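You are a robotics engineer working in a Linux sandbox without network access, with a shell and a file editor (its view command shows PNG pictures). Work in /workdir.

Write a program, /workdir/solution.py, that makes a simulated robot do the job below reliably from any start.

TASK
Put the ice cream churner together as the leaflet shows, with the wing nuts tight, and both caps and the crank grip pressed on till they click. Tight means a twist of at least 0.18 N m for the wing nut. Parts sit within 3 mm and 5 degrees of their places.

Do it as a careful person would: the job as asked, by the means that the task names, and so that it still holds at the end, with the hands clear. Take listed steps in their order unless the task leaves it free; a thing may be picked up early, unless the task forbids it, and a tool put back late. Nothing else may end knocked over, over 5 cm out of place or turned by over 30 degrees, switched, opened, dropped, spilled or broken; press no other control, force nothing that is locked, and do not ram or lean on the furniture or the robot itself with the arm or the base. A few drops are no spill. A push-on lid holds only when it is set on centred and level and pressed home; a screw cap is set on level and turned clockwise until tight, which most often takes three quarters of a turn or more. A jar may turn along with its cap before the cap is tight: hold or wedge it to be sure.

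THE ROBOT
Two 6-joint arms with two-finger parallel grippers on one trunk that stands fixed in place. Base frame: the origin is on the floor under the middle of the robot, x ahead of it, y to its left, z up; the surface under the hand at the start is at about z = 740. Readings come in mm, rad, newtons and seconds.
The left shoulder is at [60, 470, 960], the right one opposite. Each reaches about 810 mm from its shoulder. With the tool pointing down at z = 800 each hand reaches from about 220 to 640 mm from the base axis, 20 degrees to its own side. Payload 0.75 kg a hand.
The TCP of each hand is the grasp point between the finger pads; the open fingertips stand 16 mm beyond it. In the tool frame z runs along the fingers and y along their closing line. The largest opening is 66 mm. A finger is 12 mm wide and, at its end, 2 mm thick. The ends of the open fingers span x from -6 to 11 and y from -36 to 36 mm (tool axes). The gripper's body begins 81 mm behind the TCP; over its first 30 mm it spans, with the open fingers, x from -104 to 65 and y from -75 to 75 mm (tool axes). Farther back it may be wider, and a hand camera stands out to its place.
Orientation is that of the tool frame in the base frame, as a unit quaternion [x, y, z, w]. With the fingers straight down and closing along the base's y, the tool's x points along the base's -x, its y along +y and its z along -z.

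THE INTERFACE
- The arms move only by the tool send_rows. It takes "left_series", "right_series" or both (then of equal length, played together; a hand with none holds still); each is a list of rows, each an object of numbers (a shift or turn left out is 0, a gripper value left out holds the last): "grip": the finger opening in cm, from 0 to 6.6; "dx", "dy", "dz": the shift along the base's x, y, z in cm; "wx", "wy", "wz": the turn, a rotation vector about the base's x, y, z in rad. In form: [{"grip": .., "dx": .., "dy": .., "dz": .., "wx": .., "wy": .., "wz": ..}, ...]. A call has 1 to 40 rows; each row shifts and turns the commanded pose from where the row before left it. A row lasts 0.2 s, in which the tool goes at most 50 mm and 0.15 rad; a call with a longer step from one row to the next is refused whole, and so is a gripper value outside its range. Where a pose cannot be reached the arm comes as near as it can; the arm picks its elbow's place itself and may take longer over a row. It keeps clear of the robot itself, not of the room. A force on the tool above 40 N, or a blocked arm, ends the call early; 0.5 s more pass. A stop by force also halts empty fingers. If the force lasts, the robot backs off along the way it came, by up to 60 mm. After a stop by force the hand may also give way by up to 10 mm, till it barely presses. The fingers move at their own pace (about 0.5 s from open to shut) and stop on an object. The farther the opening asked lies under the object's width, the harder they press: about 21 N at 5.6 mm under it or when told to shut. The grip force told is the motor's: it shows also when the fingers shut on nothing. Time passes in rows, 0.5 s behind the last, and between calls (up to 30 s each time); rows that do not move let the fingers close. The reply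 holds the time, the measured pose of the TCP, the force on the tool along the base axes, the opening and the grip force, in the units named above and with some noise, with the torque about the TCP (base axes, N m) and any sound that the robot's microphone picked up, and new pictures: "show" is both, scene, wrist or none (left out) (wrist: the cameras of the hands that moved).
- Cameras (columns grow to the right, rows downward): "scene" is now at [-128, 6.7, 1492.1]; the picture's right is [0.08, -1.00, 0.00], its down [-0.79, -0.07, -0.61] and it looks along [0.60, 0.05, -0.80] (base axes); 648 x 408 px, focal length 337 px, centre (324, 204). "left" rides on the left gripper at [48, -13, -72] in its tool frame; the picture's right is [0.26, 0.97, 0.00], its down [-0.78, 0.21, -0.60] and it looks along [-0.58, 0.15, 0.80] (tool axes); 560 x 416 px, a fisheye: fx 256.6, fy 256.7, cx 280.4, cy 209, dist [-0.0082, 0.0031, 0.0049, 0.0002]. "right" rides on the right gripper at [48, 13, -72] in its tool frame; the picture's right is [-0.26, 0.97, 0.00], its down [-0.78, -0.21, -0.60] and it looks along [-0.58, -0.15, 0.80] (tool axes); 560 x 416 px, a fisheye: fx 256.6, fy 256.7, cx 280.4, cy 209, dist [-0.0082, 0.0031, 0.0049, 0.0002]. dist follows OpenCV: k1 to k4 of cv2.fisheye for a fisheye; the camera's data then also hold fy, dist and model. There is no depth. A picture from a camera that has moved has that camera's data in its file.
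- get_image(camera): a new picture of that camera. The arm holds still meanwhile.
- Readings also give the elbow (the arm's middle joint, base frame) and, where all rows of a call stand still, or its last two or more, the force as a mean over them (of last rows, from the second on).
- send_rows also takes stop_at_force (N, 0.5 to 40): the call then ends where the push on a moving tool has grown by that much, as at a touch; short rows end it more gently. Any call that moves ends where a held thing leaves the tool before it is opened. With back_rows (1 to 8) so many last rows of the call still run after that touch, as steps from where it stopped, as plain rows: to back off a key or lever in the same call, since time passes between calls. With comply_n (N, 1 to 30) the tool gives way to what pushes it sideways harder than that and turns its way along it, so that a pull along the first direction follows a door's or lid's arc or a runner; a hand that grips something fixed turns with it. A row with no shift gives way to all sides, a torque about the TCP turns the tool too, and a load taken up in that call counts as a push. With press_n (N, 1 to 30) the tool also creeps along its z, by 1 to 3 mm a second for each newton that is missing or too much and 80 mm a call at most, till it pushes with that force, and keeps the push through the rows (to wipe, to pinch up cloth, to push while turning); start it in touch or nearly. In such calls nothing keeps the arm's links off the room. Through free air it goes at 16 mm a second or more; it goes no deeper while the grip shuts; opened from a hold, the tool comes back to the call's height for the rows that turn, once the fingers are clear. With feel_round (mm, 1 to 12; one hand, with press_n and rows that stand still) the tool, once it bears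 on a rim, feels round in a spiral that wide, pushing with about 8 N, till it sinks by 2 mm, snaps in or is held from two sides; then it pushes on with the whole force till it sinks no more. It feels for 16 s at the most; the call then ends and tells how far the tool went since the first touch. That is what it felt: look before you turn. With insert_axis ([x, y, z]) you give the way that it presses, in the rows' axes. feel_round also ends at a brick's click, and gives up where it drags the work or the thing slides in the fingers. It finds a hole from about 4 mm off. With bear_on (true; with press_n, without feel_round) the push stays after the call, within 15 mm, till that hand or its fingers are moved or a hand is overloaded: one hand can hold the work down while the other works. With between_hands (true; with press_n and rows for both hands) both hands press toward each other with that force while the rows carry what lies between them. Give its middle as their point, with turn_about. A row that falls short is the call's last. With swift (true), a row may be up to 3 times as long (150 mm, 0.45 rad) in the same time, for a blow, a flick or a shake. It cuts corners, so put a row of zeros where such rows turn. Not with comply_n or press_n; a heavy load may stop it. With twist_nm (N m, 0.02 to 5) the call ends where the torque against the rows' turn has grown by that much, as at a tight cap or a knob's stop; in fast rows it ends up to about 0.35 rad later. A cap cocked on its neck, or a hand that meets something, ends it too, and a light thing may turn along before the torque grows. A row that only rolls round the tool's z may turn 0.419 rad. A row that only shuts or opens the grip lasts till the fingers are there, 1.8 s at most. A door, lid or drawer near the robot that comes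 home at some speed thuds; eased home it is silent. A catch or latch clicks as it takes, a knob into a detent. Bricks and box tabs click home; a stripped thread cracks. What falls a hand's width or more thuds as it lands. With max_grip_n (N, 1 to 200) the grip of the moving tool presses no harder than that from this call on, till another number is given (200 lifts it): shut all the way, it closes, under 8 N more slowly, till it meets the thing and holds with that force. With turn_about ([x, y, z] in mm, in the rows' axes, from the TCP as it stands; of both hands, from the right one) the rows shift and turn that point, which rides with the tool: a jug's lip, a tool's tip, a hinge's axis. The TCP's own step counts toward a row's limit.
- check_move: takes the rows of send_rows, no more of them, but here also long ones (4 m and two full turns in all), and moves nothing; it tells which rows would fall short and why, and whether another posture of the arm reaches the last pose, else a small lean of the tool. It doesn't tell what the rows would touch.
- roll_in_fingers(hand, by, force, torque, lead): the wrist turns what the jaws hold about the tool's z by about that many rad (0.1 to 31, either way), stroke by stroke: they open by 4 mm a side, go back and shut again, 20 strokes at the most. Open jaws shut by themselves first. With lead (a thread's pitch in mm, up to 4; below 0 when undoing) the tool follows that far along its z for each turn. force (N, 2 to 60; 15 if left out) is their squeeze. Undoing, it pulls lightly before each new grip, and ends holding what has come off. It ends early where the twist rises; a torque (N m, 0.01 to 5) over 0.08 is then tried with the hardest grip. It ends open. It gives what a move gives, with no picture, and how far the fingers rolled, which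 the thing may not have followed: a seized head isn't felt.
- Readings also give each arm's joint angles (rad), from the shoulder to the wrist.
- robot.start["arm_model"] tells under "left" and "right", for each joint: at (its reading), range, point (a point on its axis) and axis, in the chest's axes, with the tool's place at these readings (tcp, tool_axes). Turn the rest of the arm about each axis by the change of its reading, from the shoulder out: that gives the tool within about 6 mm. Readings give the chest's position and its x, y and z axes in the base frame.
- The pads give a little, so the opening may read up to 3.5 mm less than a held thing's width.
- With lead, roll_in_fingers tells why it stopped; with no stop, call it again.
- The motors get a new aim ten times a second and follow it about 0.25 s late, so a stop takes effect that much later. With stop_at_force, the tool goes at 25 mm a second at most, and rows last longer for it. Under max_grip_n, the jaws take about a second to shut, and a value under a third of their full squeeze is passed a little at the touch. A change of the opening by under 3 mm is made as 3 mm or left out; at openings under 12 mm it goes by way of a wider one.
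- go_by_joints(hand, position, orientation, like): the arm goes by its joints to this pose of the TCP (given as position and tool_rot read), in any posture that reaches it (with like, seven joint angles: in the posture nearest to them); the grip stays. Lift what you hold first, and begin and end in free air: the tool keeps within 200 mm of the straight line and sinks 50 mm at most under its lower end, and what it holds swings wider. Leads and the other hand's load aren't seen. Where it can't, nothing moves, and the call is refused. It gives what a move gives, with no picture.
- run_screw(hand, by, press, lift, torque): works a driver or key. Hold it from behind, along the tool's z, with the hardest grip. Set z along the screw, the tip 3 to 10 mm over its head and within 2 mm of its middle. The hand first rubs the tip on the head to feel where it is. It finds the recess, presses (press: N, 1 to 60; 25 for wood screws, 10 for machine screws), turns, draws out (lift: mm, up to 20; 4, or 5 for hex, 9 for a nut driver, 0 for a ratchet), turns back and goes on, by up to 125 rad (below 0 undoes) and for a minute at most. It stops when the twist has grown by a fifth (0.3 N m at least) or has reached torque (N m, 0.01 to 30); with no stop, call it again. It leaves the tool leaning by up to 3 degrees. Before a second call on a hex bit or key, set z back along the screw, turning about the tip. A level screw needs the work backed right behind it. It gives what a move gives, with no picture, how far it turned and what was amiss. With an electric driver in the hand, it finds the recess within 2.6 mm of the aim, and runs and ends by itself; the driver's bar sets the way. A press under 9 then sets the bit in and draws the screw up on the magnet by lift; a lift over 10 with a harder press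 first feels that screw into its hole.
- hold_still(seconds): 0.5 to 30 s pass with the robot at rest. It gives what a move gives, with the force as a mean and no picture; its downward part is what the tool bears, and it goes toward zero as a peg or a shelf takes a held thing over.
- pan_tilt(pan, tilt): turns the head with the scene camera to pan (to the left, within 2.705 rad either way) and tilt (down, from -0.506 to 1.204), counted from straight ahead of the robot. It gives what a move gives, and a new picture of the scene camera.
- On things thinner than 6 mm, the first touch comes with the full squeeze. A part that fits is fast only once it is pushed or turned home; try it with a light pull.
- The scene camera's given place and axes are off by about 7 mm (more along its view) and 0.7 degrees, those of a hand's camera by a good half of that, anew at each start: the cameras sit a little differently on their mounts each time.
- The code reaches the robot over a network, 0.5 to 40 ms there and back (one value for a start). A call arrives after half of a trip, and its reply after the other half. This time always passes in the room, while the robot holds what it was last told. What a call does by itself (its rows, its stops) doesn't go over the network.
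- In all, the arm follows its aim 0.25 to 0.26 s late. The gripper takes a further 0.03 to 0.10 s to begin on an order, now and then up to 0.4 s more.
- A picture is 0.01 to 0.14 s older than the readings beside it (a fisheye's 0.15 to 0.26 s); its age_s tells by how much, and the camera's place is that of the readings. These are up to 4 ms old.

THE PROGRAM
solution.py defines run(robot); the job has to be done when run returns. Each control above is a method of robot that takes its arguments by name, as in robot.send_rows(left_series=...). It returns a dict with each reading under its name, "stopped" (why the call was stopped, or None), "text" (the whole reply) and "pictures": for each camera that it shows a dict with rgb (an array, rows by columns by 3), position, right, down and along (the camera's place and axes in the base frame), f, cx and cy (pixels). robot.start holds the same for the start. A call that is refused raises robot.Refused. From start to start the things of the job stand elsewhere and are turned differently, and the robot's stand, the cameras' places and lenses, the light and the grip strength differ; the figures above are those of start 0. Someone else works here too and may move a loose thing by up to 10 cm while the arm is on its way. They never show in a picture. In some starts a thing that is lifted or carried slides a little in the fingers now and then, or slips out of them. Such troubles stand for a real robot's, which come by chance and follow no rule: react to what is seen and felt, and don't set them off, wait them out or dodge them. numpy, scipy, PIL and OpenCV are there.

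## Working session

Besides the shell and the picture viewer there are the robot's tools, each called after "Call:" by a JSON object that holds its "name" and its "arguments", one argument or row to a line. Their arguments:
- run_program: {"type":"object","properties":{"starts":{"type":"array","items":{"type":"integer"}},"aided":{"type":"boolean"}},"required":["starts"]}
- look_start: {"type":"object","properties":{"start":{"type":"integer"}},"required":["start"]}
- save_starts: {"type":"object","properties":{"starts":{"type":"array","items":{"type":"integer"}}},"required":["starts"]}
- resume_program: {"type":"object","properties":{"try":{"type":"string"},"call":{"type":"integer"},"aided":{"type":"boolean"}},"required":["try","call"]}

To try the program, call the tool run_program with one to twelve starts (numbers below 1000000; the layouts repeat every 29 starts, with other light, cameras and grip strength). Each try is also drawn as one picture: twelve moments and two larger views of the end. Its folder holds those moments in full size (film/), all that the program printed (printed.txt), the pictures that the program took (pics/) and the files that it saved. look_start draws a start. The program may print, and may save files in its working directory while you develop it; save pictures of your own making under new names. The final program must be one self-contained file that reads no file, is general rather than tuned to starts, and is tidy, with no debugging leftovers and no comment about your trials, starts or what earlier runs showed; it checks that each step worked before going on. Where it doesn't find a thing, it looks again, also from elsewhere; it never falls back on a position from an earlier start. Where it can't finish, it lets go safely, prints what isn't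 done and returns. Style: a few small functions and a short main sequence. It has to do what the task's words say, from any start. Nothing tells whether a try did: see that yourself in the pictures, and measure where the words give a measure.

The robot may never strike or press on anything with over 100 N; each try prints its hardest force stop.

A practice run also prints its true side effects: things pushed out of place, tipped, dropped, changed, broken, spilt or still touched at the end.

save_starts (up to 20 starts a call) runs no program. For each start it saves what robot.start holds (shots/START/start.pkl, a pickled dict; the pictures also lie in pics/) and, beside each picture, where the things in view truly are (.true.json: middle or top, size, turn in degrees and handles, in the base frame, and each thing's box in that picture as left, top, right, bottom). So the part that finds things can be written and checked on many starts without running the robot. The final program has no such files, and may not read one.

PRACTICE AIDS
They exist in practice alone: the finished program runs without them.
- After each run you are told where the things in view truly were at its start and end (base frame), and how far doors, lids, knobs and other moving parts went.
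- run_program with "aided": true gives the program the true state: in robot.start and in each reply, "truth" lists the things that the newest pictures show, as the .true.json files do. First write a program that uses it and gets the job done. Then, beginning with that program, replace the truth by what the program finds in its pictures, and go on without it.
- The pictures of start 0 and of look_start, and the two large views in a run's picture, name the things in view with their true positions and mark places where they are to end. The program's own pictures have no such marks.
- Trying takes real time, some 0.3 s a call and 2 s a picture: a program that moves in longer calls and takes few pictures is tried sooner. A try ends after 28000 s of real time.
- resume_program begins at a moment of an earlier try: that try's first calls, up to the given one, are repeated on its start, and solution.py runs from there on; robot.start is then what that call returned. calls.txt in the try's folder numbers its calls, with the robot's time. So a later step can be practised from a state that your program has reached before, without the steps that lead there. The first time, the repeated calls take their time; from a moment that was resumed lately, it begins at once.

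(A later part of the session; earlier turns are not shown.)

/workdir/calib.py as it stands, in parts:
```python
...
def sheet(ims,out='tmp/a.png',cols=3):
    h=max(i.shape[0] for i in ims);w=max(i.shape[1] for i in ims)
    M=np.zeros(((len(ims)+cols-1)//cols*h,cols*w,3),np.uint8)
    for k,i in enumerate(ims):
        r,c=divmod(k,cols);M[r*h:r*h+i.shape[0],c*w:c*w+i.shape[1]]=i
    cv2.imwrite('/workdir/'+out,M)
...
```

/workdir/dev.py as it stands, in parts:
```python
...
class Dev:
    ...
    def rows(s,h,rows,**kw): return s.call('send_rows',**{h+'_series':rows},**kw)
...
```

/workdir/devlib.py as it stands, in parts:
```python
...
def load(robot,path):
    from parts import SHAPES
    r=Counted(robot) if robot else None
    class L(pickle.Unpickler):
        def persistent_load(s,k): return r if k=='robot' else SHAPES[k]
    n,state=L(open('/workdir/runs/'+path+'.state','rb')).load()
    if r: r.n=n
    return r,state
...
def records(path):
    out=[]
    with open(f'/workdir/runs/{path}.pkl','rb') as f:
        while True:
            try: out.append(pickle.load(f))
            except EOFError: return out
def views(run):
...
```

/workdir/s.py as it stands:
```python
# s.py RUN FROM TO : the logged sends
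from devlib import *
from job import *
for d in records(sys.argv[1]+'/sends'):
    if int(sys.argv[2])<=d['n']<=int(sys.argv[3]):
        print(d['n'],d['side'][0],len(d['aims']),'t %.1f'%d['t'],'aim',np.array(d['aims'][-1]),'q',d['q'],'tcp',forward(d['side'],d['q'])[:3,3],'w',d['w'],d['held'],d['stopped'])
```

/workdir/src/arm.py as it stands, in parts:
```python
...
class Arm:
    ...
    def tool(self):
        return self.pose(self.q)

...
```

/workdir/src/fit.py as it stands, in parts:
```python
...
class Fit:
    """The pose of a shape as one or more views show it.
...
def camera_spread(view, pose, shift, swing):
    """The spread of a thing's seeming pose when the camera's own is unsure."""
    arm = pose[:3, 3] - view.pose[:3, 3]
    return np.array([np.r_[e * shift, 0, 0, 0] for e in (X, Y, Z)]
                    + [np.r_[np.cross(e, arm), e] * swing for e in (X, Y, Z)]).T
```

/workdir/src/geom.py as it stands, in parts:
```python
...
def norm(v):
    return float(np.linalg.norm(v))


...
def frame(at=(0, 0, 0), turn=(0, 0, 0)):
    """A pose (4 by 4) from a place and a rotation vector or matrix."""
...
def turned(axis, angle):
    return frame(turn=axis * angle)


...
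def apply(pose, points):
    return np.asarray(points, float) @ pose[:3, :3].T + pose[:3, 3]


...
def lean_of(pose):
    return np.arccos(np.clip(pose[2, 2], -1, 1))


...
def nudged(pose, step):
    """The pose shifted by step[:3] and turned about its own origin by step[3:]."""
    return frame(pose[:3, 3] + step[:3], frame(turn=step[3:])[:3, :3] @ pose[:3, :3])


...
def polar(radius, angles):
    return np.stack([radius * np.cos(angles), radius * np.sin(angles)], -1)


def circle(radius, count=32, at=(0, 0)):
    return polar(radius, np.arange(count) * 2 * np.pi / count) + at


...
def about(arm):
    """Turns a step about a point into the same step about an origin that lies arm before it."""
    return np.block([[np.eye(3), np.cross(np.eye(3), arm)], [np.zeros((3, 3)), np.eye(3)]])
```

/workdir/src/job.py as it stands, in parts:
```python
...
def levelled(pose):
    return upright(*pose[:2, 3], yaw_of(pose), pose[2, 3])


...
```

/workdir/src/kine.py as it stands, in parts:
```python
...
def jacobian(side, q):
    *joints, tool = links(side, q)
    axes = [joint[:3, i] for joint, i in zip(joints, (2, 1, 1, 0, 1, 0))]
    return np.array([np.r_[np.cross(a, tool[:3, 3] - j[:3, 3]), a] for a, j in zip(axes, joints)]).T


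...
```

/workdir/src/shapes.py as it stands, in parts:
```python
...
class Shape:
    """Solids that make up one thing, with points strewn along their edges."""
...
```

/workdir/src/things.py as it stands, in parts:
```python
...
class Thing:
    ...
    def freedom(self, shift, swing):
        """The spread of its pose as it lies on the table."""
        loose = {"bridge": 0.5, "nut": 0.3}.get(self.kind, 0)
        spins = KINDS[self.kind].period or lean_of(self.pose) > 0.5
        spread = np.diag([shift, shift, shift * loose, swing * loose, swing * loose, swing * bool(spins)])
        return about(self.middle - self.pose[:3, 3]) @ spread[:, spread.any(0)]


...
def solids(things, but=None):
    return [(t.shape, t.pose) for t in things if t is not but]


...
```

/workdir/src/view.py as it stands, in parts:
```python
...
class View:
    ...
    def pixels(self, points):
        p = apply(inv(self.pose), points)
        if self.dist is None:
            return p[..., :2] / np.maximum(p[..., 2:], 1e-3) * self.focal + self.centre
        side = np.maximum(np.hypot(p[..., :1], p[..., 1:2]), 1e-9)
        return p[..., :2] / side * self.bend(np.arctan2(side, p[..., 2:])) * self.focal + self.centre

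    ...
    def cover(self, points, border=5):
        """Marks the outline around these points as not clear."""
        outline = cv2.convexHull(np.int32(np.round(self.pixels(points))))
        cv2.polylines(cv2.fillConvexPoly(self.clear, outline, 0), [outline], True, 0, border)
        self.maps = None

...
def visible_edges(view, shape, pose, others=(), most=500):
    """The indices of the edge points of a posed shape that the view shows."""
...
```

```bash
cd /workdir && export OMP_NUM_THREADS=1 OPENBLAS_NUM_THREADS=1 && cat > c17.py <<'E'
# needed trims in alights
from devlib import *
from job import *
for run in ['037_start0','037_start1','037_start2','037_start9']:
    _,b=load(None,run+'/s'); A={a.side:a for a in b.arms}
    S=records(run+'/sends'); rows=[]; prev=None
    for d in S:
        aims=np.array(d['aims'])
        if len(aims)==8 and np.allclose(aims[0],aims[1]) and not np.allclose(aims[1],aims[2]):
            arm=A[d['side']]; arm.trim=d['trim']
            lead=np.sign(aims[0]-aims[-1])*STICKING
            goal=aims[-1]+lead; 
            for _ in range(2): goal=aims[-1]+lead-arm.sag(goal)
            J=jacobian(arm.side,goal)[:3]
            need=goal-d['q']+d['trim']
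            first=prev is None or prev!=d['n']-1
            rows.append((d['held'] or '-',first,need*1e3,norm(J@(goal-d['q'])),norm(J@need),d['side'],np.sign(lead)))
            prev=d['n']
    for side in 'left','right':
      for held in ('-','pack','can','nut','lid','bridge','dasher'):
        R=[r for r in rows if r[0]==held and r[5]==side]
        if len(R)<3: continue
        N=np.array([r[2] for r in R]); F=[r for r in R if r[1]]
        print(run,side,held,len(R),len(F),'need',np.median(N,0).round(1),'sd',(1.48*np.median(abs(N-np.median(N,0)),0)).round(1),'first miss kept %.1f max %.1f | zero %.1f max %.1f'%(np.median([r[3] for r in F]),max([r[3] for r in F]),np.median([r[4] for r in F]),max([r[4] for r in F])))
E
python3 c17.py
```

```text
037_start0 left - 32 13 need [-2.4 -0.  -7.  -1.1 11.6  2.2] sd [1.3 5.6 8.9 3.4 4.5 5.4] first miss kept 2.1 max 6.3 | zero 2.7 max 3.8
037_start0 left pack 13 4 need [-2.2 -1.7 -7.1 -1.9 10.3  3.8] sd [ 1.5  8.5 13.   1.4  6.5  2.8] first miss kept 2.5 max 4.0 | zero 4.1 max 5.4
037_start0 left can 4 1 need [ -1.3   1.  -20.5  -5.2  17.9   2.9] sd [0.5 1.4 5.8 0.8 3.8 1.1] first miss kept 2.9 max 2.9 | zero 4.4 max 4.4
037_start0 left lid 4 1 need [ -1.9  -2.  -12.6  -2.3  12.2   0.3] sd [0.7 2.2 7.9 0.9 5.6 1.2] first miss kept 2.4 max 2.4 | zero 3.4 max 3.4
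037_start0 left dasher 4 1 need [  1.3   1.1 -18.7 -10.6  14.3   8.4] sd [0.4 4.  7.5 0.9 5.4 2.4] first miss kept 3.3 max 3.3 | zero 5.7 max 5.7
037_start0 right - 18 9 need [-1.1  8.  -7.1  0.5 11.6  5.5] sd [1.9 4.6 7.1 3.1 6.6 5.1] first miss kept 2.0 max 5.5 | zero 1.8 max 5.0
037_start0 right nut 9 5 need [ -3.8   4.8 -10.7   2.1   5.8   3.7] sd [1.6 4.5 8.3 4.9 3.1 3.1] first miss kept 2.4 max 3.0 | zero 2.8 max 4.7
037_start0 right bridge 3 1 need [-2.4 -2.8 -4.8  1.3 -1.6  4.4] sd [1.5 2.9 4.8 0.7 5.3 1.1] first miss kept 2.8 max 2.8 | zero 4.0 max 4.0
037_start1 left - 22 10 need [-2.   2.8 -1.5  0.8  4.8 -0.2] sd [1.4 3.5 4.8 2.6 6.1 4.2] first miss kept 2.1 max 4.3 | zero 1.9 max 3.1
037_start1 left pack 10 5 need [-1.9  1.  -6.6 -3.4  6.5 -1.6] sd [0.5 2.  3.1 1.6 2.1 2. ] first miss kept 2.4 max 3.0 | zero 2.1 max 2.8
037_start1 left lid 4 1 need [-0.1  4.5 -9.8 -5.3  7.3  3.3] sd [0.9 2.  1.1 0.6 1.2 2.6] first miss kept 2.9 max 2.9 | zero 1.7 max 1.7
037_start1 left dasher 3 1 need [ 0.5  5.1 -9.8 -1.4  9.6  2.7] sd [0.1 4.4 6.1 1.4 3.3 0.5] first miss kept 3.0 max 3.0 | zero 2.2 max 2.2
037_start1 right - 25 13 need [-2.1  5.  -4.8 -1.9  5.2 -0.5] sd [3.3 2.6 5.8 4.8 6.1 8.2] first miss kept 1.7 max 5.5 | zero 2.0 max 4.2
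037_start1 right pack 3 1 need [-2.4  0.5 -6.8 -1.8  2.9 -8. ] sd [1.2 0.9 3.7 0.1 2.7 0.6] first miss kept 2.1 max 2.1 | zero 3.1 max 3.1
037_start1 right nut 17 9 need [-0.6  1.9 -3.2  1.8  7.2 -1.5] sd [1.6 3.4 2.7 4.2 4.7 3.5] first miss kept 2.2 max 8.7 | zero 1.9 max 5.9
037_start1 right bridge 5 2 need [ -1.3   2.7 -18.1  -2.   14.1   1.6] sd [2.2 1.4 2.7 2.9 1.9 4.1] first miss kept 1.6 max 2.3 | zero 3.9 max 4.7
037_start2 left - 25 9 need [-2.8  2.9  0.3 -0.4  4.3 -0.9] sd [2.7 2.7 6.  4.9 5.6 4.5] first miss kept 3.5 max 16.0 | zero 3.0 max 14.0
037_start2 left pack 11 4 need [ -3.3  -0.2 -11.8  -2.6   2.8   0.6] sd [1.7 3.6 3.5 3.2 2.6 3.4] first miss kept 5.2 max 5.5 | zero 4.0 max 6.0
037_start2 left can 4 1 need [ -2.8   2.6 -17.    1.6   7.7   0.9] sd [0.6 6.3 7.2 2.2 6.3 0.5] first miss kept 9.3 max 9.3 | zero 7.4 max 7.4
037_start2 left lid 4 1 need [-0.7 -2.1  1.6 -3.8  0.   4. ] sd [0.9 1.6 3.2 1.9 0.2 2.6] first miss kept 11.7 max 11.7 | zero 2.6 max 2.6
037_start2 left dasher 4 1 need [ -0.5   5.2 -11.2  -0.3   4.7   3.7] sd [0.6 2.5 3.2 3.2 3.5 4.1] first miss kept 2.4 max 2.4 | zero 1.0 max 1.0
037_start2 right - 31 14 need [-1.8  1.8  1.3 -1.1  3.7  3. ] sd [3.3 3.8 8.7 2.5 9.5 3.3] first miss kept 2.1 max 6.8 | zero 2.8 max 6.1
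037_start2 right nut 16 7 need [ -5.    5.6 -11.4  -0.4  11.7   1.7] sd [2.9 3.1 4.3 1.6 5.8 4.9] first miss kept 1.0 max 1.9 | zero 2.9 max 4.2
037_start2 right bridge 4 1 need [-5.3 -5.6 -3.5  0.3  3.6 -3.8] sd [1.  2.1 3.4 1.3 5.2 1.4] first miss kept 4.3 max 4.3 | zero 4.5 max 4.5
037_start9 left - 11 6 need [-1.2  2.5  3.7 -0.8  2.5  3.7] sd [2.6 4.1 6.9 3.2 4.8 5.7] first miss kept 2.0 max 3.3 | zero 2.8 max 5.0
037_start9 left pack 6 2 need [-3.  -6.3  8.4 -1.7 -1.5  0.2] sd [1.3 1.8 0.9 1.5 2.5 1. ] first miss kept 2.3 max 2.4 | zero 2.6 max 3.0
037_start9 left lid 3 1 need [-3.7  1.8 -3.5  0.4  5.7 -2.1] sd [4.5 1.  2.2 5.6 1.9 8.3] first miss kept 4.1 max 4.1 | zero 3.5 max 3.5
037_start9 right - 29 14 need [-2.  -4.4  6.3  1.   5.6 -1.8] sd [ 4.3  4.7  5.1  3.5 10.   5.8] first miss kept 1.7 max 3.8 | zero 3.7 max 5.8
037_start9 right pack 12 4 need [-0.  -9.1  4.6  0.1  7.4  1.1] sd [3.  5.8 6.1 2.6 1.6 3.1] first miss kept 2.9 max 4.4 | zero 3.8 max 5.4
037_start9 right nut 5 2 need [-6.6 -8.2 10.6  0.9  5.4 -1. ] sd [4.  2.5 5.6 5.5 2.7 5. ] first miss kept 3.6 max 3.7 | zero 4.0 max 4.3
037_start9 right bridge 7 6 need [-2.  -6.1  0.7  0.2 19.5  2.2] sd [0.8 1.1 6.5 2.5 2.2 2.3] first miss kept 1.4 max 4.2 | zero 3.8 max 5.4
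```

```bash
cd /workdir && export OMP_NUM_THREADS=1 OPENBLAS_NUM_THREADS=1 && cat > c18.py <<'E'
# scores of right and wrong fits in the logged close looks
from devlib import *
from job import *
import re,collections
rng=np.random.default_rng(0)
R=collections.defaultdict(lambda:([],[]))
for run in sys.argv[1:]:
    V=views(run)
    for n,kind,sc in re.findall(r'  see (\d+) ([a-z ]+) ([\d.]+) ',open(f'runs/{run}/printed.txt').read()):
        v=V[int(n)]
        if v.held or float(sc)<0.33: continue
        T=[Thing(k,p) for k,p in v.things]; t=min((t for t in T if t.kind==kind),key=lambda t:norm(t.middle-v.tool[:3,3]))
        R[kind][0].append(float(sc))
        if t.pose[2,3]>765: continue
        for _ in range(2):
            pose=nudged(t.pose,np.r_[polar(rng.uniform(12,60),rng.uniform(0,7)),0,0,0,rng.normal(0,0.2)])
            g=Thing(kind,pose); out=[]
            for shift,swing in((3,0.08),(8,0.25)):
                f=Fit([v],t.shape,pose,np.c_[g.freedom(shift,swing),camera_spread(v,pose,0.6,0.002)],solids(T,t))
                if np.linalg.norm(apply(f.pose,t.shape.middle)-t.middle)>5: out.append(f.score)
            if out: R[kind][1].append((out[0],out[-1]))
for k,(a,b) in R.items():
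    b=np.array(b).reshape(-1,2)
    print(k,'right',np.sort(a)[:5],np.median(a),'| wrong narrow',np.sort(b[:,0])[::-1][:5],'wide',np.sort(b[:,1])[::-1][:5],len(b))
E
time python3 c18.py 037_start0 037_start1 037_start2 037_start9
```

```text
nut right [0.39 0.42 0.45 0.48 0.51] 0.6 | wrong narrow [0.24 0.23 0.23 0.2  0.18] wide [0.56 0.25 0.24 0.23 0.23] 49
tub right [0.43 0.45 0.45 0.46 0.46] 0.48 | wrong narrow [0.22 0.22 0.22 0.2  0.2 ] wide [0.22 0.22 0.22 0.2  0.2 ] 21
pack right [0.48 0.48 0.48 0.51 0.52] 0.625 | wrong narrow [0.49 0.46 0.33 0.32 0.32] wide [0.5  0.49 0.48 0.46 0.35] 94
can right [0.35 0.36 0.39 0.41 0.42] 0.44499999999999995 | wrong narrow [0.21 0.19 0.18 0.16 0.15] wide [0.22 0.19 0.18 0.16 0.16] 19
dasher right [0.49 0.52 0.53 0.55 0.55] 0.55 | wrong narrow [0.36 0.29 0.29 0.28 0.23] wide [0.36 0.33 0.29 0.29 0.29] 15
lid right [0.52 0.53 0.59 0.6  0.61] 0.61 | wrong narrow [0.11 0.1  0.1  0.1  0.08] wide [0.11 0.11 0.11 0.1  0.08] 8
bridge right [0.39 0.41 0.46 0.49 0.65] 0.7 | wrong narrow [0.57 0.55 0.52 0.52 0.4 ] wide [0.57 0.55 0.52 0.52 0.49] 17
large gear right [0.73 0.74] 0.735 | wrong narrow [0.1  0.09 0.07 0.07] wide [0.1  0.09 0.08 0.07] 4
grip right [0.66 0.68 0.71 0.71 0.78] 0.71 | wrong narrow [0.41 0.36 0.35 0.31 0.19] wide [0.42 0.42 0.36 0.36 0.35] 10
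small gear right [0.74 0.74] 0.74 | wrong narrow [0.14 0.08 0.06] wide [0.15 0.14 0.06] 3
real	1m4.624s
user	1m0.492s
sys	0m2.440s
```

```bash
cd /workdir && sed -n '1,/saved s3/p' runs/037_start0/printed.txt | grep -v "^  sink\|^  over\|^  push\|^saved\|^real" | cut -c1-200;  sed -n '/saved s7/,$p' runs/037_start0/printed.txt | cut -c1-200 | head -40; grep -B3 "missed" runs/037_start1/printed.txt | head -40
```

```text
things [('tub', 0.46), ('pack', 0.56), ('pack', 0.59), ('pack', 0.44), ('pack', 0.49), ('large gear', 0.48), ('lid', 0.58), ('bridge', 0.72), ('can', 0.46), ('dasher', 0.53), ('small gear', 0.56), ('r
site [310. -30.] 2.61 ['nut', 'nut']
carry 39 nut right 32.19 [319.89 -73.95 745.73]
  see 43 nut 0.66 [-0.42  1.65  2.09  1.62  1.37 -0.11]
  shut 33.4 34 [0.63 0.26 1.93] 5.1
  hold 49 0.73 [-0.24  0.82 -0.18  1.3  -0.3   0.36] 33.4
  hold 52 0.67 [ 0.07 -0.    1.33  1.33 -0.2  -0.28] 33.4
  see 60 nut 0.52 [-2.08 -0.12  0.38  2.69 -0.08 -1.41]
site [310. -30.] 2.61 ['nut']
carry 60 nut right 34.46 [381.39 -86.9  746.04]
  see 64 nut 0.65 [-0.2   0.04  0.6   0.51  0.65  1.29]
  shut 33.1 34 [-0.68  0.95  0.56] 4.9
  hold 72 0.58 [-0.72  1.96 -1.55 -9.5  -1.95  0.3 ] 33.1
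Trying again: the nut sits askew in the fingers. @ 72
site [310. -30.] 2.61 ['nut']
carry 80 nut right 34.46 [383.69 -84.5  748.58]
  see 83 nut 0.51 [-0.33  1.17 -2.05 -0.49  0.42 -1.66]
  shut 32.7 34 [0.36 1.02 0.5 ] 4.7
  hold 89 0.58 [ -2.02  -0.4   -0.82 -11.98  -1.08   8.4 ] 32.7
Trying again: the nut sits askew in the fingers. @ 89
site [310. -30.] 2.61 ['nut']
carry 97 nut right 34.46 [384.43 -82.34 748.95]
  see 100 nut 0.51 [ 1.4   0.84 -1.95 -0.48 -0.33  0.15]
  shut 33.1 34 [ 0.62 -0.46  0.69] 4.8
  hold 108 0.6 [-1.05  0.79 -1.56 -6.99 -0.38  4.07] 33.1
  hold 111 0.55 [ 0.26 -0.02 -0.54  1.52  2.57 -0.09] 33.1
  see 118 nut 0.57 [-2.79  1.84 -0.09 -0.67 -1.38  7.1 ]
site [310. -30.] 2.61 []
drag 10 0 0.28
  see 123 tub 0.5 [ 0.19 -1.7   0.53 -0.03 -0.02 -0.49]
  shut 7.4 9 [-0.56  0.82 -0.25] 21.3
  dragged [ 6.73  6.16 -5.47  0.02  0.    0.01]
  see 135 tub 0.46 [-3.35 -0.72  1.05  0.05 -0.02  0.47]
site [310. -30.] 2.63 []
drag 10 1 0.11
  see 140 tub 0.51 [ 0.15 -0.23 -1.14 -0.03  0.08  0.27]
  shut 7.4 9 [-0.21 -0.37 -0.48] 21.3
  dragged [0.22 2.67 0.02 0.01 0.   0.  ]
  see 150 tub 0.52 [-1.45 -0.99 -0.06  0.02 -0.    0.72]
site [308.65 -27.88] 2.64 []
carry 150 pack left 0.26 [497.84 566.97 789.5 ]
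  see 154 pack 0.65 [ 0.02  0.12 -1.01 -0.01 -0.04  0.85]
  shut 21.7 21 [-0.67 -0.63 -0.99] 21.3
  hold 161 0.69 [ 0.17 -0.67  0.59 -0.   -0.62  0.13] 21.7
  hold 163 0.67 [-0.29  0.1   0.03  0.05  0.19 -0.07] 21.7
  hold 165 0.71 [ 0.55 -0.04  0.19 -0.06 -0.24  0.11] 21.7
  churner 0.58 [-1.56 -1.2   0.31 -0.02  0.01  0.14] 1
  see 165 tub 0.57 [-0.07 -0.01  0.48 -0.04  0.04 -0.04]
  hold 174 0.71 [-0.46  0.5  -0.59  0.31  0.35  0.24] 21.7
  home [-1.46  0.02  0.45  0.35  0.47  0.06]
  churner 0.52 [-0.31  0.72  0.2  -0.01  0.01 -0.22] 1
  see 178 pack 0.76 [ 0.75  0.04  0.76 -0.05  0.02  0.64]
carry 178 pack left 4.88 [589.96 163.01 789.5 ]
  see 181 pack 0.59 [ 0.15 -0.99 -0.36 -0.06 -0.04  0.32]
  shut 25.1 21 [-0.7  -0.44 -0.85] 21.0
Trying again: the fingers missed the pack. @ 187
carry 190 pack left 4.88 [590.02 161.79 789.1 ]
  see 193 pack 0.58 [ 1.42 -0.75 -0.04 -0.08 -0.04 -0.21]
  shut 25.3 21 [ 0.47 -0.31  0.39] 20.7
Trying again: the fingers missed the pack. @ 198
carry 201 pack left 4.89 [591.45 161.3  789.01]
  see 204 pack 0.59 [ 1.19 -0.52 -0.41 -0.05 -0.05 -0.04]
  shut 25.1 21 [-1.07 -0.23  0.07] 20.5
Trying again: the fingers missed the pack. @ 209
carry 212 pack left 4.9 [592.6  160.85 788.55]
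  see 215 pack 0.6 [ 0.07 -0.91  0.1  -0.09 -0.06 -0.53]
  shut 21.7 21 [0.45 0.98 0.15] 21.6
  hold 221 0.68 [ 21.94  -3.07  19.26  -3.02 -16.82   1.48] 21.7
  hold 223 0.73 [-0.24 -0.12 -0.12 -0.04  0.13 -0.06] 21.7
  churner 0.57 [ 1.96  0.39  0.08  0.   -0.01  0.13] 1
  see 223 tub 0.59 [ 0.07  0.09  0.48  0.   -0.06  0.09]
  hold 233 0.72 [-0.19 -0.53 -0.1  -0.3   0.09 -0.08] 21.7
  home [-1.2  -3.71  1.04 -0.59  0.16 -0.17]
  churner 0.47 [-0.78 -0.89  0.1   0.01 -0.01 -0.18] 2
  see 237 pack 0.71 [-0.3  -1.19  1.09 -0.07 -0.02 -0.01]
carry 237 pack left 9.03 [656.59 185.88 789.5 ]
  see 240 pack 0.65 [ 0.73  0.04 -0.54 -0.07 -0.04  0.72]
  shut 22.6 21 [ 0.24 -0.85  1.29] 17.9
  hold 248 0.68 [  0.22 -25.55  12.89  -6.95  -9.35 -17.4 ] 22.2
  hold 251 0.73 [ -7.87 -17.97   8.04 -10.74   5.67   2.49] 21.5
  hold 253 0.7 [-0.09  0.23 -0.06  0.13  0.06 -0.1 ] 21.5
  hold 255 0.77 [ 0.02  0.09 -0.12 -0.01 -0.07 -0.15] 21.5
  churner 0.56 [-1.61  1.24 -0.02 -0.01  0.02 -0.15] 1
  see 255 tub 0.54 [-0.23  0.04  0.39 -0.07  0.09  0.17]
  hold 265 0.72 [-1.05  0.3   0.94  0.08  0.71 -0.21] 21.5
  home [-0.52  1.84  2.41  0.13  0.62 -0.54]
  churner 0.47 [0.75 0.2  0.25 0.   0.02 0.25] 2
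  see 269 pack 0.72 [ 0.58  1.16  1.18  0.01  0.08 -0.33]
carry 269 pack left 15.92 [775.14 463.77 789.5 ]
  see 273 pack 0.64 [ 0.7   1.76 -0.69  0.08 -0.    2.84]
  shut 32.5 21 [-0.77  0.23  0.33] 20.4
Trying again: the fingers missed the pack. @ 279
carry 282 pack left 15.91 [776.27 462.96 788.79]
  see 285 pack 0.65 [-0.15  6.22  0.01  0.04 -0.01  5.15]
  shut 31.0 21 [0.17 0.67 0.2 ] 21.2
Trying again: the fingers missed the pack. @ 293
carry 296 pack left 15.28 [777.22 464.68 788.78]
  see 299 pack 0.58 [-1.59  9.59  0.04 -0.01 -0.01 11.68]
Trying again: the pack lies otherwise than thought. @ 299
carry 302 pack left 13.81 [779.58 464.63 788.82]
  see 305 pack 0.57 [ 0.13  0.78 -0.07 -0.03 -0.05 -0.03]
  shut 21.5 21 [0.12 0.3  2.03] 20.7
  hold 312 0.5 [ -5.13  46.03  17.81   9.41 -15.63  45.51] 21.5
  hold 315 0.6 [ 0.38  0.34  0.63  0.86 -0.4   0.1 ] 21.5
  see 322 pack 0.51 [-0.35 -3.05  0.72 -0.04 -0.01  0.03]
carry 322 pack right 1.0 [442.6  -59.75 790.21]
  see 326 pack 0.73 [ 1.33  3.66 -0.46  0.04 -0.   -0.22]
  shut 21.7 21 [-0.02 -0.15 -0.64] 21.4
  hold 333 0.67 [ 0.22  0.74 -0.68  0.65 -0.48  0.32] 21.7
  hold 336 0.69 [-0.06 -0.47 -0.18 -0.34  0.09 -0.11] 21.7
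  hold 338 0.68 [-0.19  0.11  0.35  0.06  0.14 -0.13] 21.7
  churner 0.56 [ 0.88 -0.46 -0.16 -0.    0.01 -0.04] 1
  see 338 tub 0.54 [ 0.18  0.16  0.11  0.03 -0.    0.15]
  hold 345 0.71 [ 0.3   1.09  0.72  0.66 -0.11 -0.19] 21.7
  home [-0.11  1.22  1.11  0.31  0.11  0.04]
  churner 0.53 [ 0.37  0.39 -0.24 -0.01  0.01 -0.09] 1
  see 349 pack 0.75 [ 0.12  0.13  0.03 -0.02  0.01  0.07]
saved s7 call 464
real 1034 s
carry 464 nut right 0.34 [ 414.11 -452.1   750.37]
  see 467 nut 0.61 [-0.04 -0.99 -0.01 -2.7   0.17  0.67]
  shut 12.5 14 [ 0.64 -0.72  0.5 ] 21.1
  hold 475 0.62 [ 0.4  -0.38 -0.43  0.55  0.03 -0.64] 12.7
  hold 477 0.62 [ 0.71 -0.49  0.77  0.01 -1.94 -0.31] 12.5
  hold 479 0.63 [-1.02 -0.25 -1.7  -2.05  7.44 -1.11] 12.3
  hold 481 0.69 [ 0.15 -0.36  0.37 -0.11 -0.51  0.03] 12.3
  churner 0.48 [-0.77 -0.16 -0.13 -0.02  0.04 -0.59] 2
  see 481 bridge 0.53 [ 0.45  0.33  0.06  1.51 -0.87  0.19]
  over 12 [-0.37 -0.2  13.66  0.   -0.06 -0.08]
  hold 488 0.55 [ -0.09  -0.75  -2.59 -10.01   0.77   9.39] 12.2
  started [ 1.1  -0.55  4.02]
  churner 0.53 [ 0.48 -1.15 -0.09 -0.    0.01 -0.33] 1
  see 492 nut 0.63 [-0.08 -0.19 -0.06 -0.6   0.17  0.76]
Trying again: the nut is not on its stud. @ 499
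GAVE UP (dev limit)
carry 794 nut right 40.45 [ 399.08 -293.29  746.65]
  see 797 nut 0.51 [ 0.77  0.03 -0.72 -0.92 -0.5   0.43]
  shut 13.3 20 [-0.07  0.8   1.01] 6.7
Trying again: the fingers missed the nut. @ 803
carry 806 nut right 40.44 [ 399.94 -293.27  746.1 ]
  see 809 nut 0.56 [ 0.07 -4.83  0.29  0.1  -0.49  0.94]
  shut 12.5 20 [ 0.61 -0.34  0.88] 5.6
Trying again: the fingers missed the nut. @ 814
```

```bash
cd /workdir && export OMP_NUM_THREADS=1 OPENBLAS_NUM_THREADS=1 && python3 s.py 037_start0 481 501; PAD=45 SIZE=420 python3 v.py 037_start0 nut,bridge,tub 475 479 481 488 492; ls runs/037_start0/film | head -20
```

```text
481 r 1 t 1097.1 aim [ 1.26  0.58  1.07 -0.04  1.44 -0.64] q [ 1.26  0.61  1.06 -0.04  1.45 -0.64] tcp [226.31  26.8  939.71] w [ 2.    4.   -0.6  -0.04 -0.08 -0.06] nut None
482 r 8 t 1101.3 aim [ 1.25  0.52  1.24 -0.02  1.25 -1.66] q [ 1.26  0.53  1.25 -0.02  1.25 -1.65] tcp [221.39  23.09 928.5 ] w [-0.5   0.1   1.2  -0.1   0.01 -0.05] nut None
483 r 8 t 1103.5 aim [ 1.25  0.53  1.23 -0.02  1.25 -1.66] q [ 1.26  0.53  1.25 -0.03  1.25 -1.66] tcp [223.07  23.33 928.88] w [-2.4  -4.4   0.    0.04 -0.07 -0.08] nut None
484 r 8 t 1105.7 aim [ 1.25  0.53  1.23 -0.01  1.25 -1.66] q [ 1.26  0.53  1.25 -0.02  1.24 -1.66] tcp [222.62  24.28 929.71] w [-0.3   0.5   1.9   0.05 -0.06 -0.07] nut None
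485 r 8 t 1107.8 aim [ 1.25  0.53  1.23 -0.02  1.26 -1.66] q [ 1.26  0.53  1.24 -0.02  1.26 -1.66] tcp [223.29  24.07 931.68] w [-1.2   0.8   2.2  -0.13 -0.01 -0.09] nut None
486 r 4 t 1109.2 aim [ 1.25  0.53  1.24 -0.02  1.23 -1.65] q [ 1.26  0.53  1.26 -0.02  1.24 -1.66] tcp [224.    23.18 924.39] w [-1.8  -3.4   1.6   0.04 -0.05 -0.01] nut None
487 r 8 t 1111.3 aim [ 1.25  0.53  1.24 -0.02  1.23  1.49] q [ 1.25  0.53  1.26 -0.02  1.23  1.47] tcp [228.32  22.29 924.51] w [ 1.   -2.7   3.7  -0.06 -0.06  0.1 ] nut None
488 r 1 t 1112.1 aim [ 1.25  0.53  1.24 -0.02  1.23  1.49] q [ 1.25  0.53  1.26 -0.02  1.23  1.48] tcp [228.3   22.29 924.51] w [ 0.3  -3.4   3.2  -0.1  -0.09  0.13] nut None
489 r 2 t 1113.3 aim [ 1.25  0.53  1.24 -0.02  1.23  1.49] q [ 1.25  0.53  1.26 -0.02  1.23  1.48] tcp [227.3   23.28 924.51] w [-0.4  -4.1   0.1  -0.07 -0.03  0.02] None None
490 r 5 t 1114.9 aim [ 1.25  0.5   1.17 -0.02  1.31  1.48] q [ 1.25  0.52  1.18 -0.01  1.31  1.48] tcp [227.99  25.58 951.68] w [ 1.8   8.9   0.2  -0.09 -0.03  0.01] None None
491 r 2 t 1116.0 aim [ 1.25  0.5   1.17 -0.02  1.31  1.48] q [ 1.25  0.52  1.18 -0.01  1.32  1.48] tcp [227.51  24.22 950.51] w [ 0.6   2.   -1.2   0.03  0.02 -0.09] None None
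492 r 1 t 1116.8 aim [ 1.25  0.5   1.17 -0.02  1.31  1.48] q [ 1.25  0.52  1.18 -0.01  1.32  1.47] tcp [227.61  24.21 950.61] w [ 0.3   1.6  -1.2   0.13  0.02 -0.09] None None
494 r 51 t 1128.3 aim [ 1.26  0.59  1.06 -0.04  1.44 -1.78] q [ 1.25  0.6   1.07 -0.04  1.44 -1.79] tcp [230.69  23.59 942.21] w [-0.9  -3.4  -0.6   0.06  0.02  0.02] None None
495 r 2 t 1129.5 aim [ 1.26  0.59  1.06 -0.04  1.44 -1.78] q [ 1.25  0.6   1.07 -0.04  1.43 -1.79] tcp [230.89  24.78 941.2 ] w [ 2.6   8.2   2.4  -0.11 -0.03  0.  ] None None
496 r 4 t 1130.8 aim [ 1.26  0.6   1.09 -0.04  1.4  -1.78] q [ 1.25  0.61  1.11 -0.04  1.39 -1.79] tcp [230.5   23.61 926.81] w [1.7  2.4  0.5  0.04 0.05 0.02] None None
497 r 8 t 1133.0 aim [ 1.25  0.61  1.12 -0.04  1.37 -1.79] q [ 1.26  0.61  1.15 -0.05  1.35 -1.78] tcp [227.8   23.79 916.48] w [-0.3   0.2   2.8  -0.07 -0.01 -0.08] None None
498 r 8 t 1135.1 aim [ 1.25  0.62  1.12 -0.03  1.37 -1.79] q [ 1.26  0.62  1.14 -0.04  1.36 -1.8 ] tcp [227.12  23.89 915.02] w [-0.5  -1.2   2.5   0.   -0.05 -0.08] None None
499 r 2 t 1136.5 aim [ 1.25  0.62  1.12 -0.03  1.37 -1.79] q [ 1.24  0.62  1.14 -0.04  1.37 -1.8 ] tcp [234.7   20.39 913.89] w [-2.8  -8.    0.5   0.08 -0.07 -0.01] None None
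00_0s.png
01_40s.png
02_68s.png
03_119s.png
04_204s.png
05_258s.png
06_365s.png
07_462s.png
08_647s.png
09_894s.png
10_992s.png
11_1136s.png
```

View /workdir/tmp/a.png

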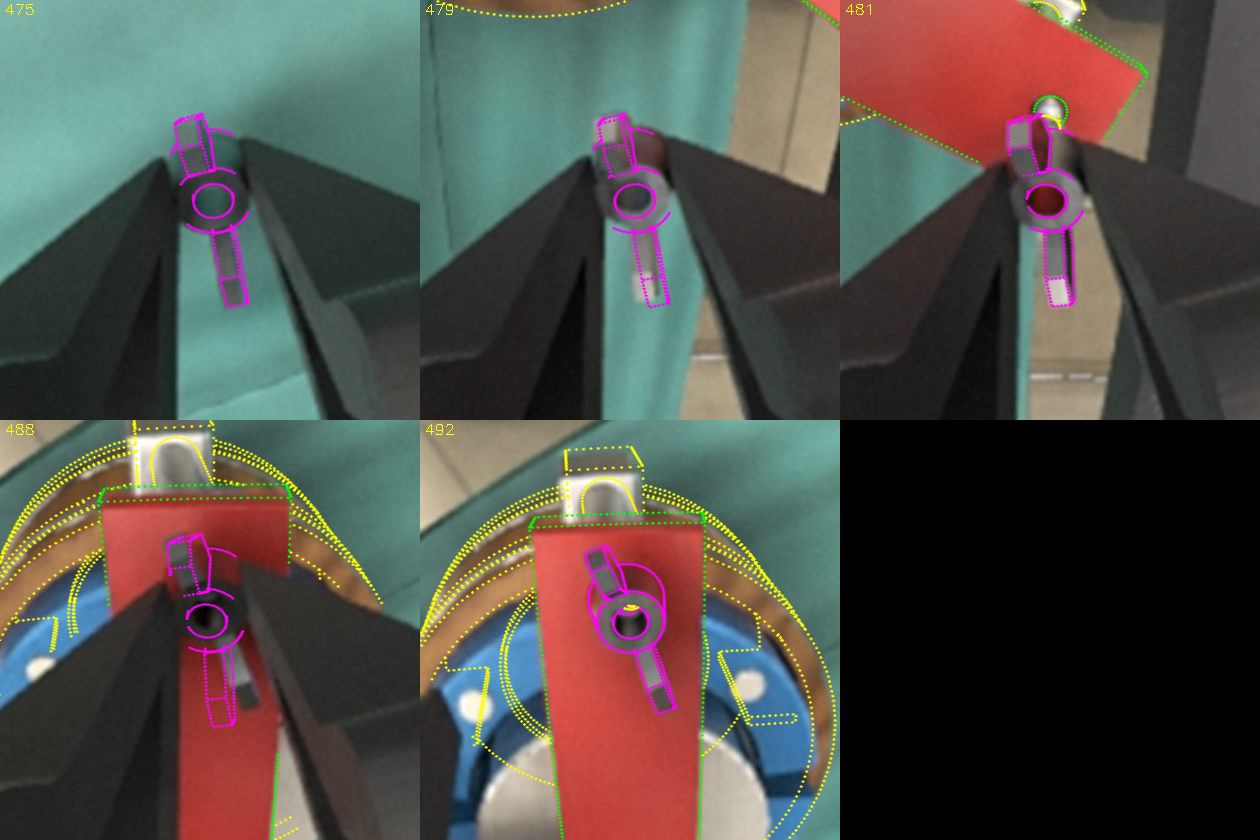

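```bash
cd /workdir && export OMP_NUM_THREADS=1 OPENBLAS_NUM_THREADS=1 && cat > c19.py <<'E'
from devlib import *
from job import *
for run,ns in (('037_start0',[488]),('037_start1',[738,746]),('037_start2',[518,526,611])):
    V=views(run)
    for n in ns:
        v=V[n]; fits=[]
        for lag in (0,0.25,0.5):
            pose=v.tool@inv(v.hold)@turned(Z,lag)
            spread = np.kron(np.eye(2), v.tool[:3, :3]) @ np.diag([2, 1, 2, 0.06, 0.1, 0.1])
            spread = about(apply(v.tool, PINCH) - pose[:3, 3]) @ spread
            fits.append(Fit(v,SHAPES['nut'],pose,spread))
        f=max(fits,key=lambda f:f.score)
        print(run,n,'old hold z',(v.tool@inv(v.hold))[2,3]-898,'fit z',f.pose[2,3]-898,[round(x.score,2) for x in fits],'lean',lean_of(f.pose)*57,'hold',gap(np.eye(4),inv(v.tool)@f.pose)[:3])
E
python3 c19.py; grep -h -A3 "started" runs/03[345]*/printed.txt | cut -c1-160 | head -60; grep -i "nut" runs/036_start5/printed.txt | tail -5 | cut -c1-400
```

```text
037_start0 488 old hold z 7.003328000684974 fit z 4.338579525619934 [np.float64(0.55), np.float64(0.56), np.float64(0.4)] lean 0.9175396202571445 hold [ 1.74 -0.44 24.5 ]
037_start1 738 old hold z 4.825075206256315 fit z 4.309845687932011 [np.float64(0.6), np.float64(0.6), np.float64(0.42)] lean 0.7634125206711646 hold [ 0.23  0.03 22.33]
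037_start1 746 old hold z 10.566586498698939 fit z 8.533365721622658 [np.float64(0.59), np.float64(0.59), np.float64(0.45)] lean 5.343855896363979 hold [ 0.82  0.1  24.37]
037_start2 518 old hold z 6.8588535813796625 fit z 5.498797769081193 [np.float64(0.43), np.float64(0.67), np.float64(0.51)] lean 0.39862447120737854 hold [ 1.22  0.18 21.86]
037_start2 526 old hold z 6.302118270079632 fit z 5.856603416894245 [np.float64(0.69), np.float64(0.69), np.float64(0.44)] lean 0.2827086437474572 hold [ 2.63 -0.09 22.55]
037_start2 611 old hold z 7.097005598092551 fit z 4.967929225765715 [np.float64(0.35), np.float64(0.74), np.float64(0.74)] lean 0.9485126436257582 hold [ 0.95 -0.34 22.09]
  started [0.05 0.06 5.76]
  stroke 1.52 13.6 0.15 [-0.56 -0.18 -0.81]
  stroke 1.53 13.6 0.11 [-0.73 -1.09 -1.87]
  stroke 1.52 12.9 0.1 [-0.69 -0.63 -0.1 ]
--
  started [0.17 0.97 6.14]
  stroke 1.74 13.3 0.13 [ 1.3   1.17 -0.55]
  stroke 1.73 13.3 0.09 [ 0.49  1.47 -1.12]
  stroke 1.73 13.3 0.09 [ 3.07  2.12 -1.35]
--
  started [ 0.13 -0.32  5.55]
  churner 0.59 [ 0.46 -0.37 -0.04  0.01 -0.    0.1 ] 1
  see 326 nut 0.67 [-0.2   0.14  0.32  0.08 -0.29 -0.09]
  stroke 1.55 13.6 0.1 [-1.45 -1.43 -1.84]
--
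  started [ 0.38 -0.04  6.47]
  churner 0.49 [-0.5  -0.32  0.08 -0.02  0.02 -0.16] 2
  see 476 nut 0.74 [ 0.43  0.2   0.6  -0.16  0.06 -0.12]
  stroke 1.55 13.6 0.14 [ 1.33  0.18 -0.74]
```

```bash
cd /workdir && export OMP_NUM_THREADS=1 OPENBLAS_NUM_THREADS=1 && cat > c20.py <<'E'
from devlib import *
from job import *
from calib import sheet
STUD=Shape(pin(2.9,0,8,taper=2.5),spacing=0.4)
ims=[]
for run,ns,after in (('037_start0',[477,479,481],488),('037_start1',[729,731,733],738),('037_start2',[508,510,512],518),('037_start2',[602,604,606],611),('037_start1',[666,668,670],0),('037_start1',[541,543,545],0)):
    V=views(run); W=[V[n] for n in ns]
    for v in W:
        for s in SHAPES['nut'].solids: v.cover(apply(v.tool@inv(v.hold),s.ends[:,0]),3)
    T=dict(V[after or ns[-1]].things)
    seat=min((T['tub']@frame((x,0,158)) for x in (90,-90)),key=lambda p:norm(p[:3,3]-W[-1].tool[:3,3]))
    bs=min((levelled(T['bridge'])@frame((x,0,8)) for x in (90,-90)),key=lambda p:norm(p[:3,3]-W[-1].tool[:3,3]))
    f=Fit(W,STUD,seat,(1.2,1.2,0.5,0,0,0))
    print(run,'stud',gap(seat,f.pose)[:3],round(f.score,2),f.seen,'bridge',gap(seat,bs)[:3],'singles',[(gap(seat,g.pose)[:2].round(1).tolist(),round(float(g.score),2)) for g in [Fit(v,STUD,seat,(1.2,1.2,0,0,0,0)) for v in W]])
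    if after:
        v=V[after]; fits=[]
        for lag in (0,0.25,0.5):
            pose=v.tool@inv(v.hold)@turned(Z,lag)
            spread = np.kron(np.eye(2), v.tool[:3, :3]) @ np.diag([2, 1, 2, 0.06, 0.1, 0.1])
            fits.append(Fit(v,SHAPES['nut'],pose,about(apply(v.tool, PINCH) - pose[:3, 3]) @ spread))
        print('     nut after',gap(seat,max(fits,key=lambda f:f.score).pose)[:3])
    for v in W:
        c=v.pixels(f.pose[:3,3]+Z*4); r=25; s=200/(2*r); lo=c-r
        im=cv2.warpAffine(v.rgb[...,::-1].copy(),np.array([[s,0,-lo[0]*s],[0,s,-lo[1]*s]]),(200,200),flags=cv2.INTER_CUBIC)
        for q in v.pixels(apply(f.pose,STUD.points[visible_edges(v,STUD,f.pose)])): cv2.circle(im,tuple(np.round((q-lo)*s*16).astype(int)),12,(0,255,0),-1,cv2.LINE_AA,4)
        ims.append(im)
sheet(ims,cols=6)
E
python3 c20.py
```

```text
037_start0 stud [-0.43 -0.93  0.79] 0.47 338 bridge [-0.44 -0.74  0.39] singles [([-0.9, -1.6], 0.55), ([-0.6, -1.2], 0.39), ([0.0, -2.6], 0.59)]
     nut after [ 0.76 -1.32  4.34]
037_start1 stud [-0.19 -0.27  0.85] 0.51 301 bridge [-0.64 -0.21  1.24] singles [([-0.5, 0.4], 0.59), ([-0.4, -0.7], 0.42), ([0.0, 0.0], 0.0)]
     nut after [ 0.66 -1.71  4.31]
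037_start2 stud [0.3  0.34 1.01] 0.52 433 bridge [ 1.32 -0.17 -1.67] singles [([-0.1, -0.6], 0.55), ([0.9, 0.3], 0.5), ([0.4, 0.2], 0.53)]
     nut after [ 0.35 -0.3   5.5 ]
037_start2 stud [-0.83  0.11 -0.4 ] 0.55 340 bridge [-0.7   0.85 -0.25] singles [([-1.1, 0.1], 0.59), ([-0.6, -0.2], 0.56), ([-0.6, 0.4], 0.55)]
     nut after [ 0.34 -2.06  4.97]
037_start1 stud [ 0.45 -0.68 -0.75] 0.5 358 bridge [ 0.04 -1.08  0.54] singles [([-1.3, -2.9], 0.36), ([1.2, -1.1], 0.35), ([0.5, -0.3], 0.68)]
037_start1 stud [ 0.23 -0.17  0.63] 0.41 447 bridge [-0.15 -1.15  1.05] singles [([-2.1, -1.6], 0.31), ([0.8, -0.3], 0.4), ([-0.4, 0.2], 0.45)]
```

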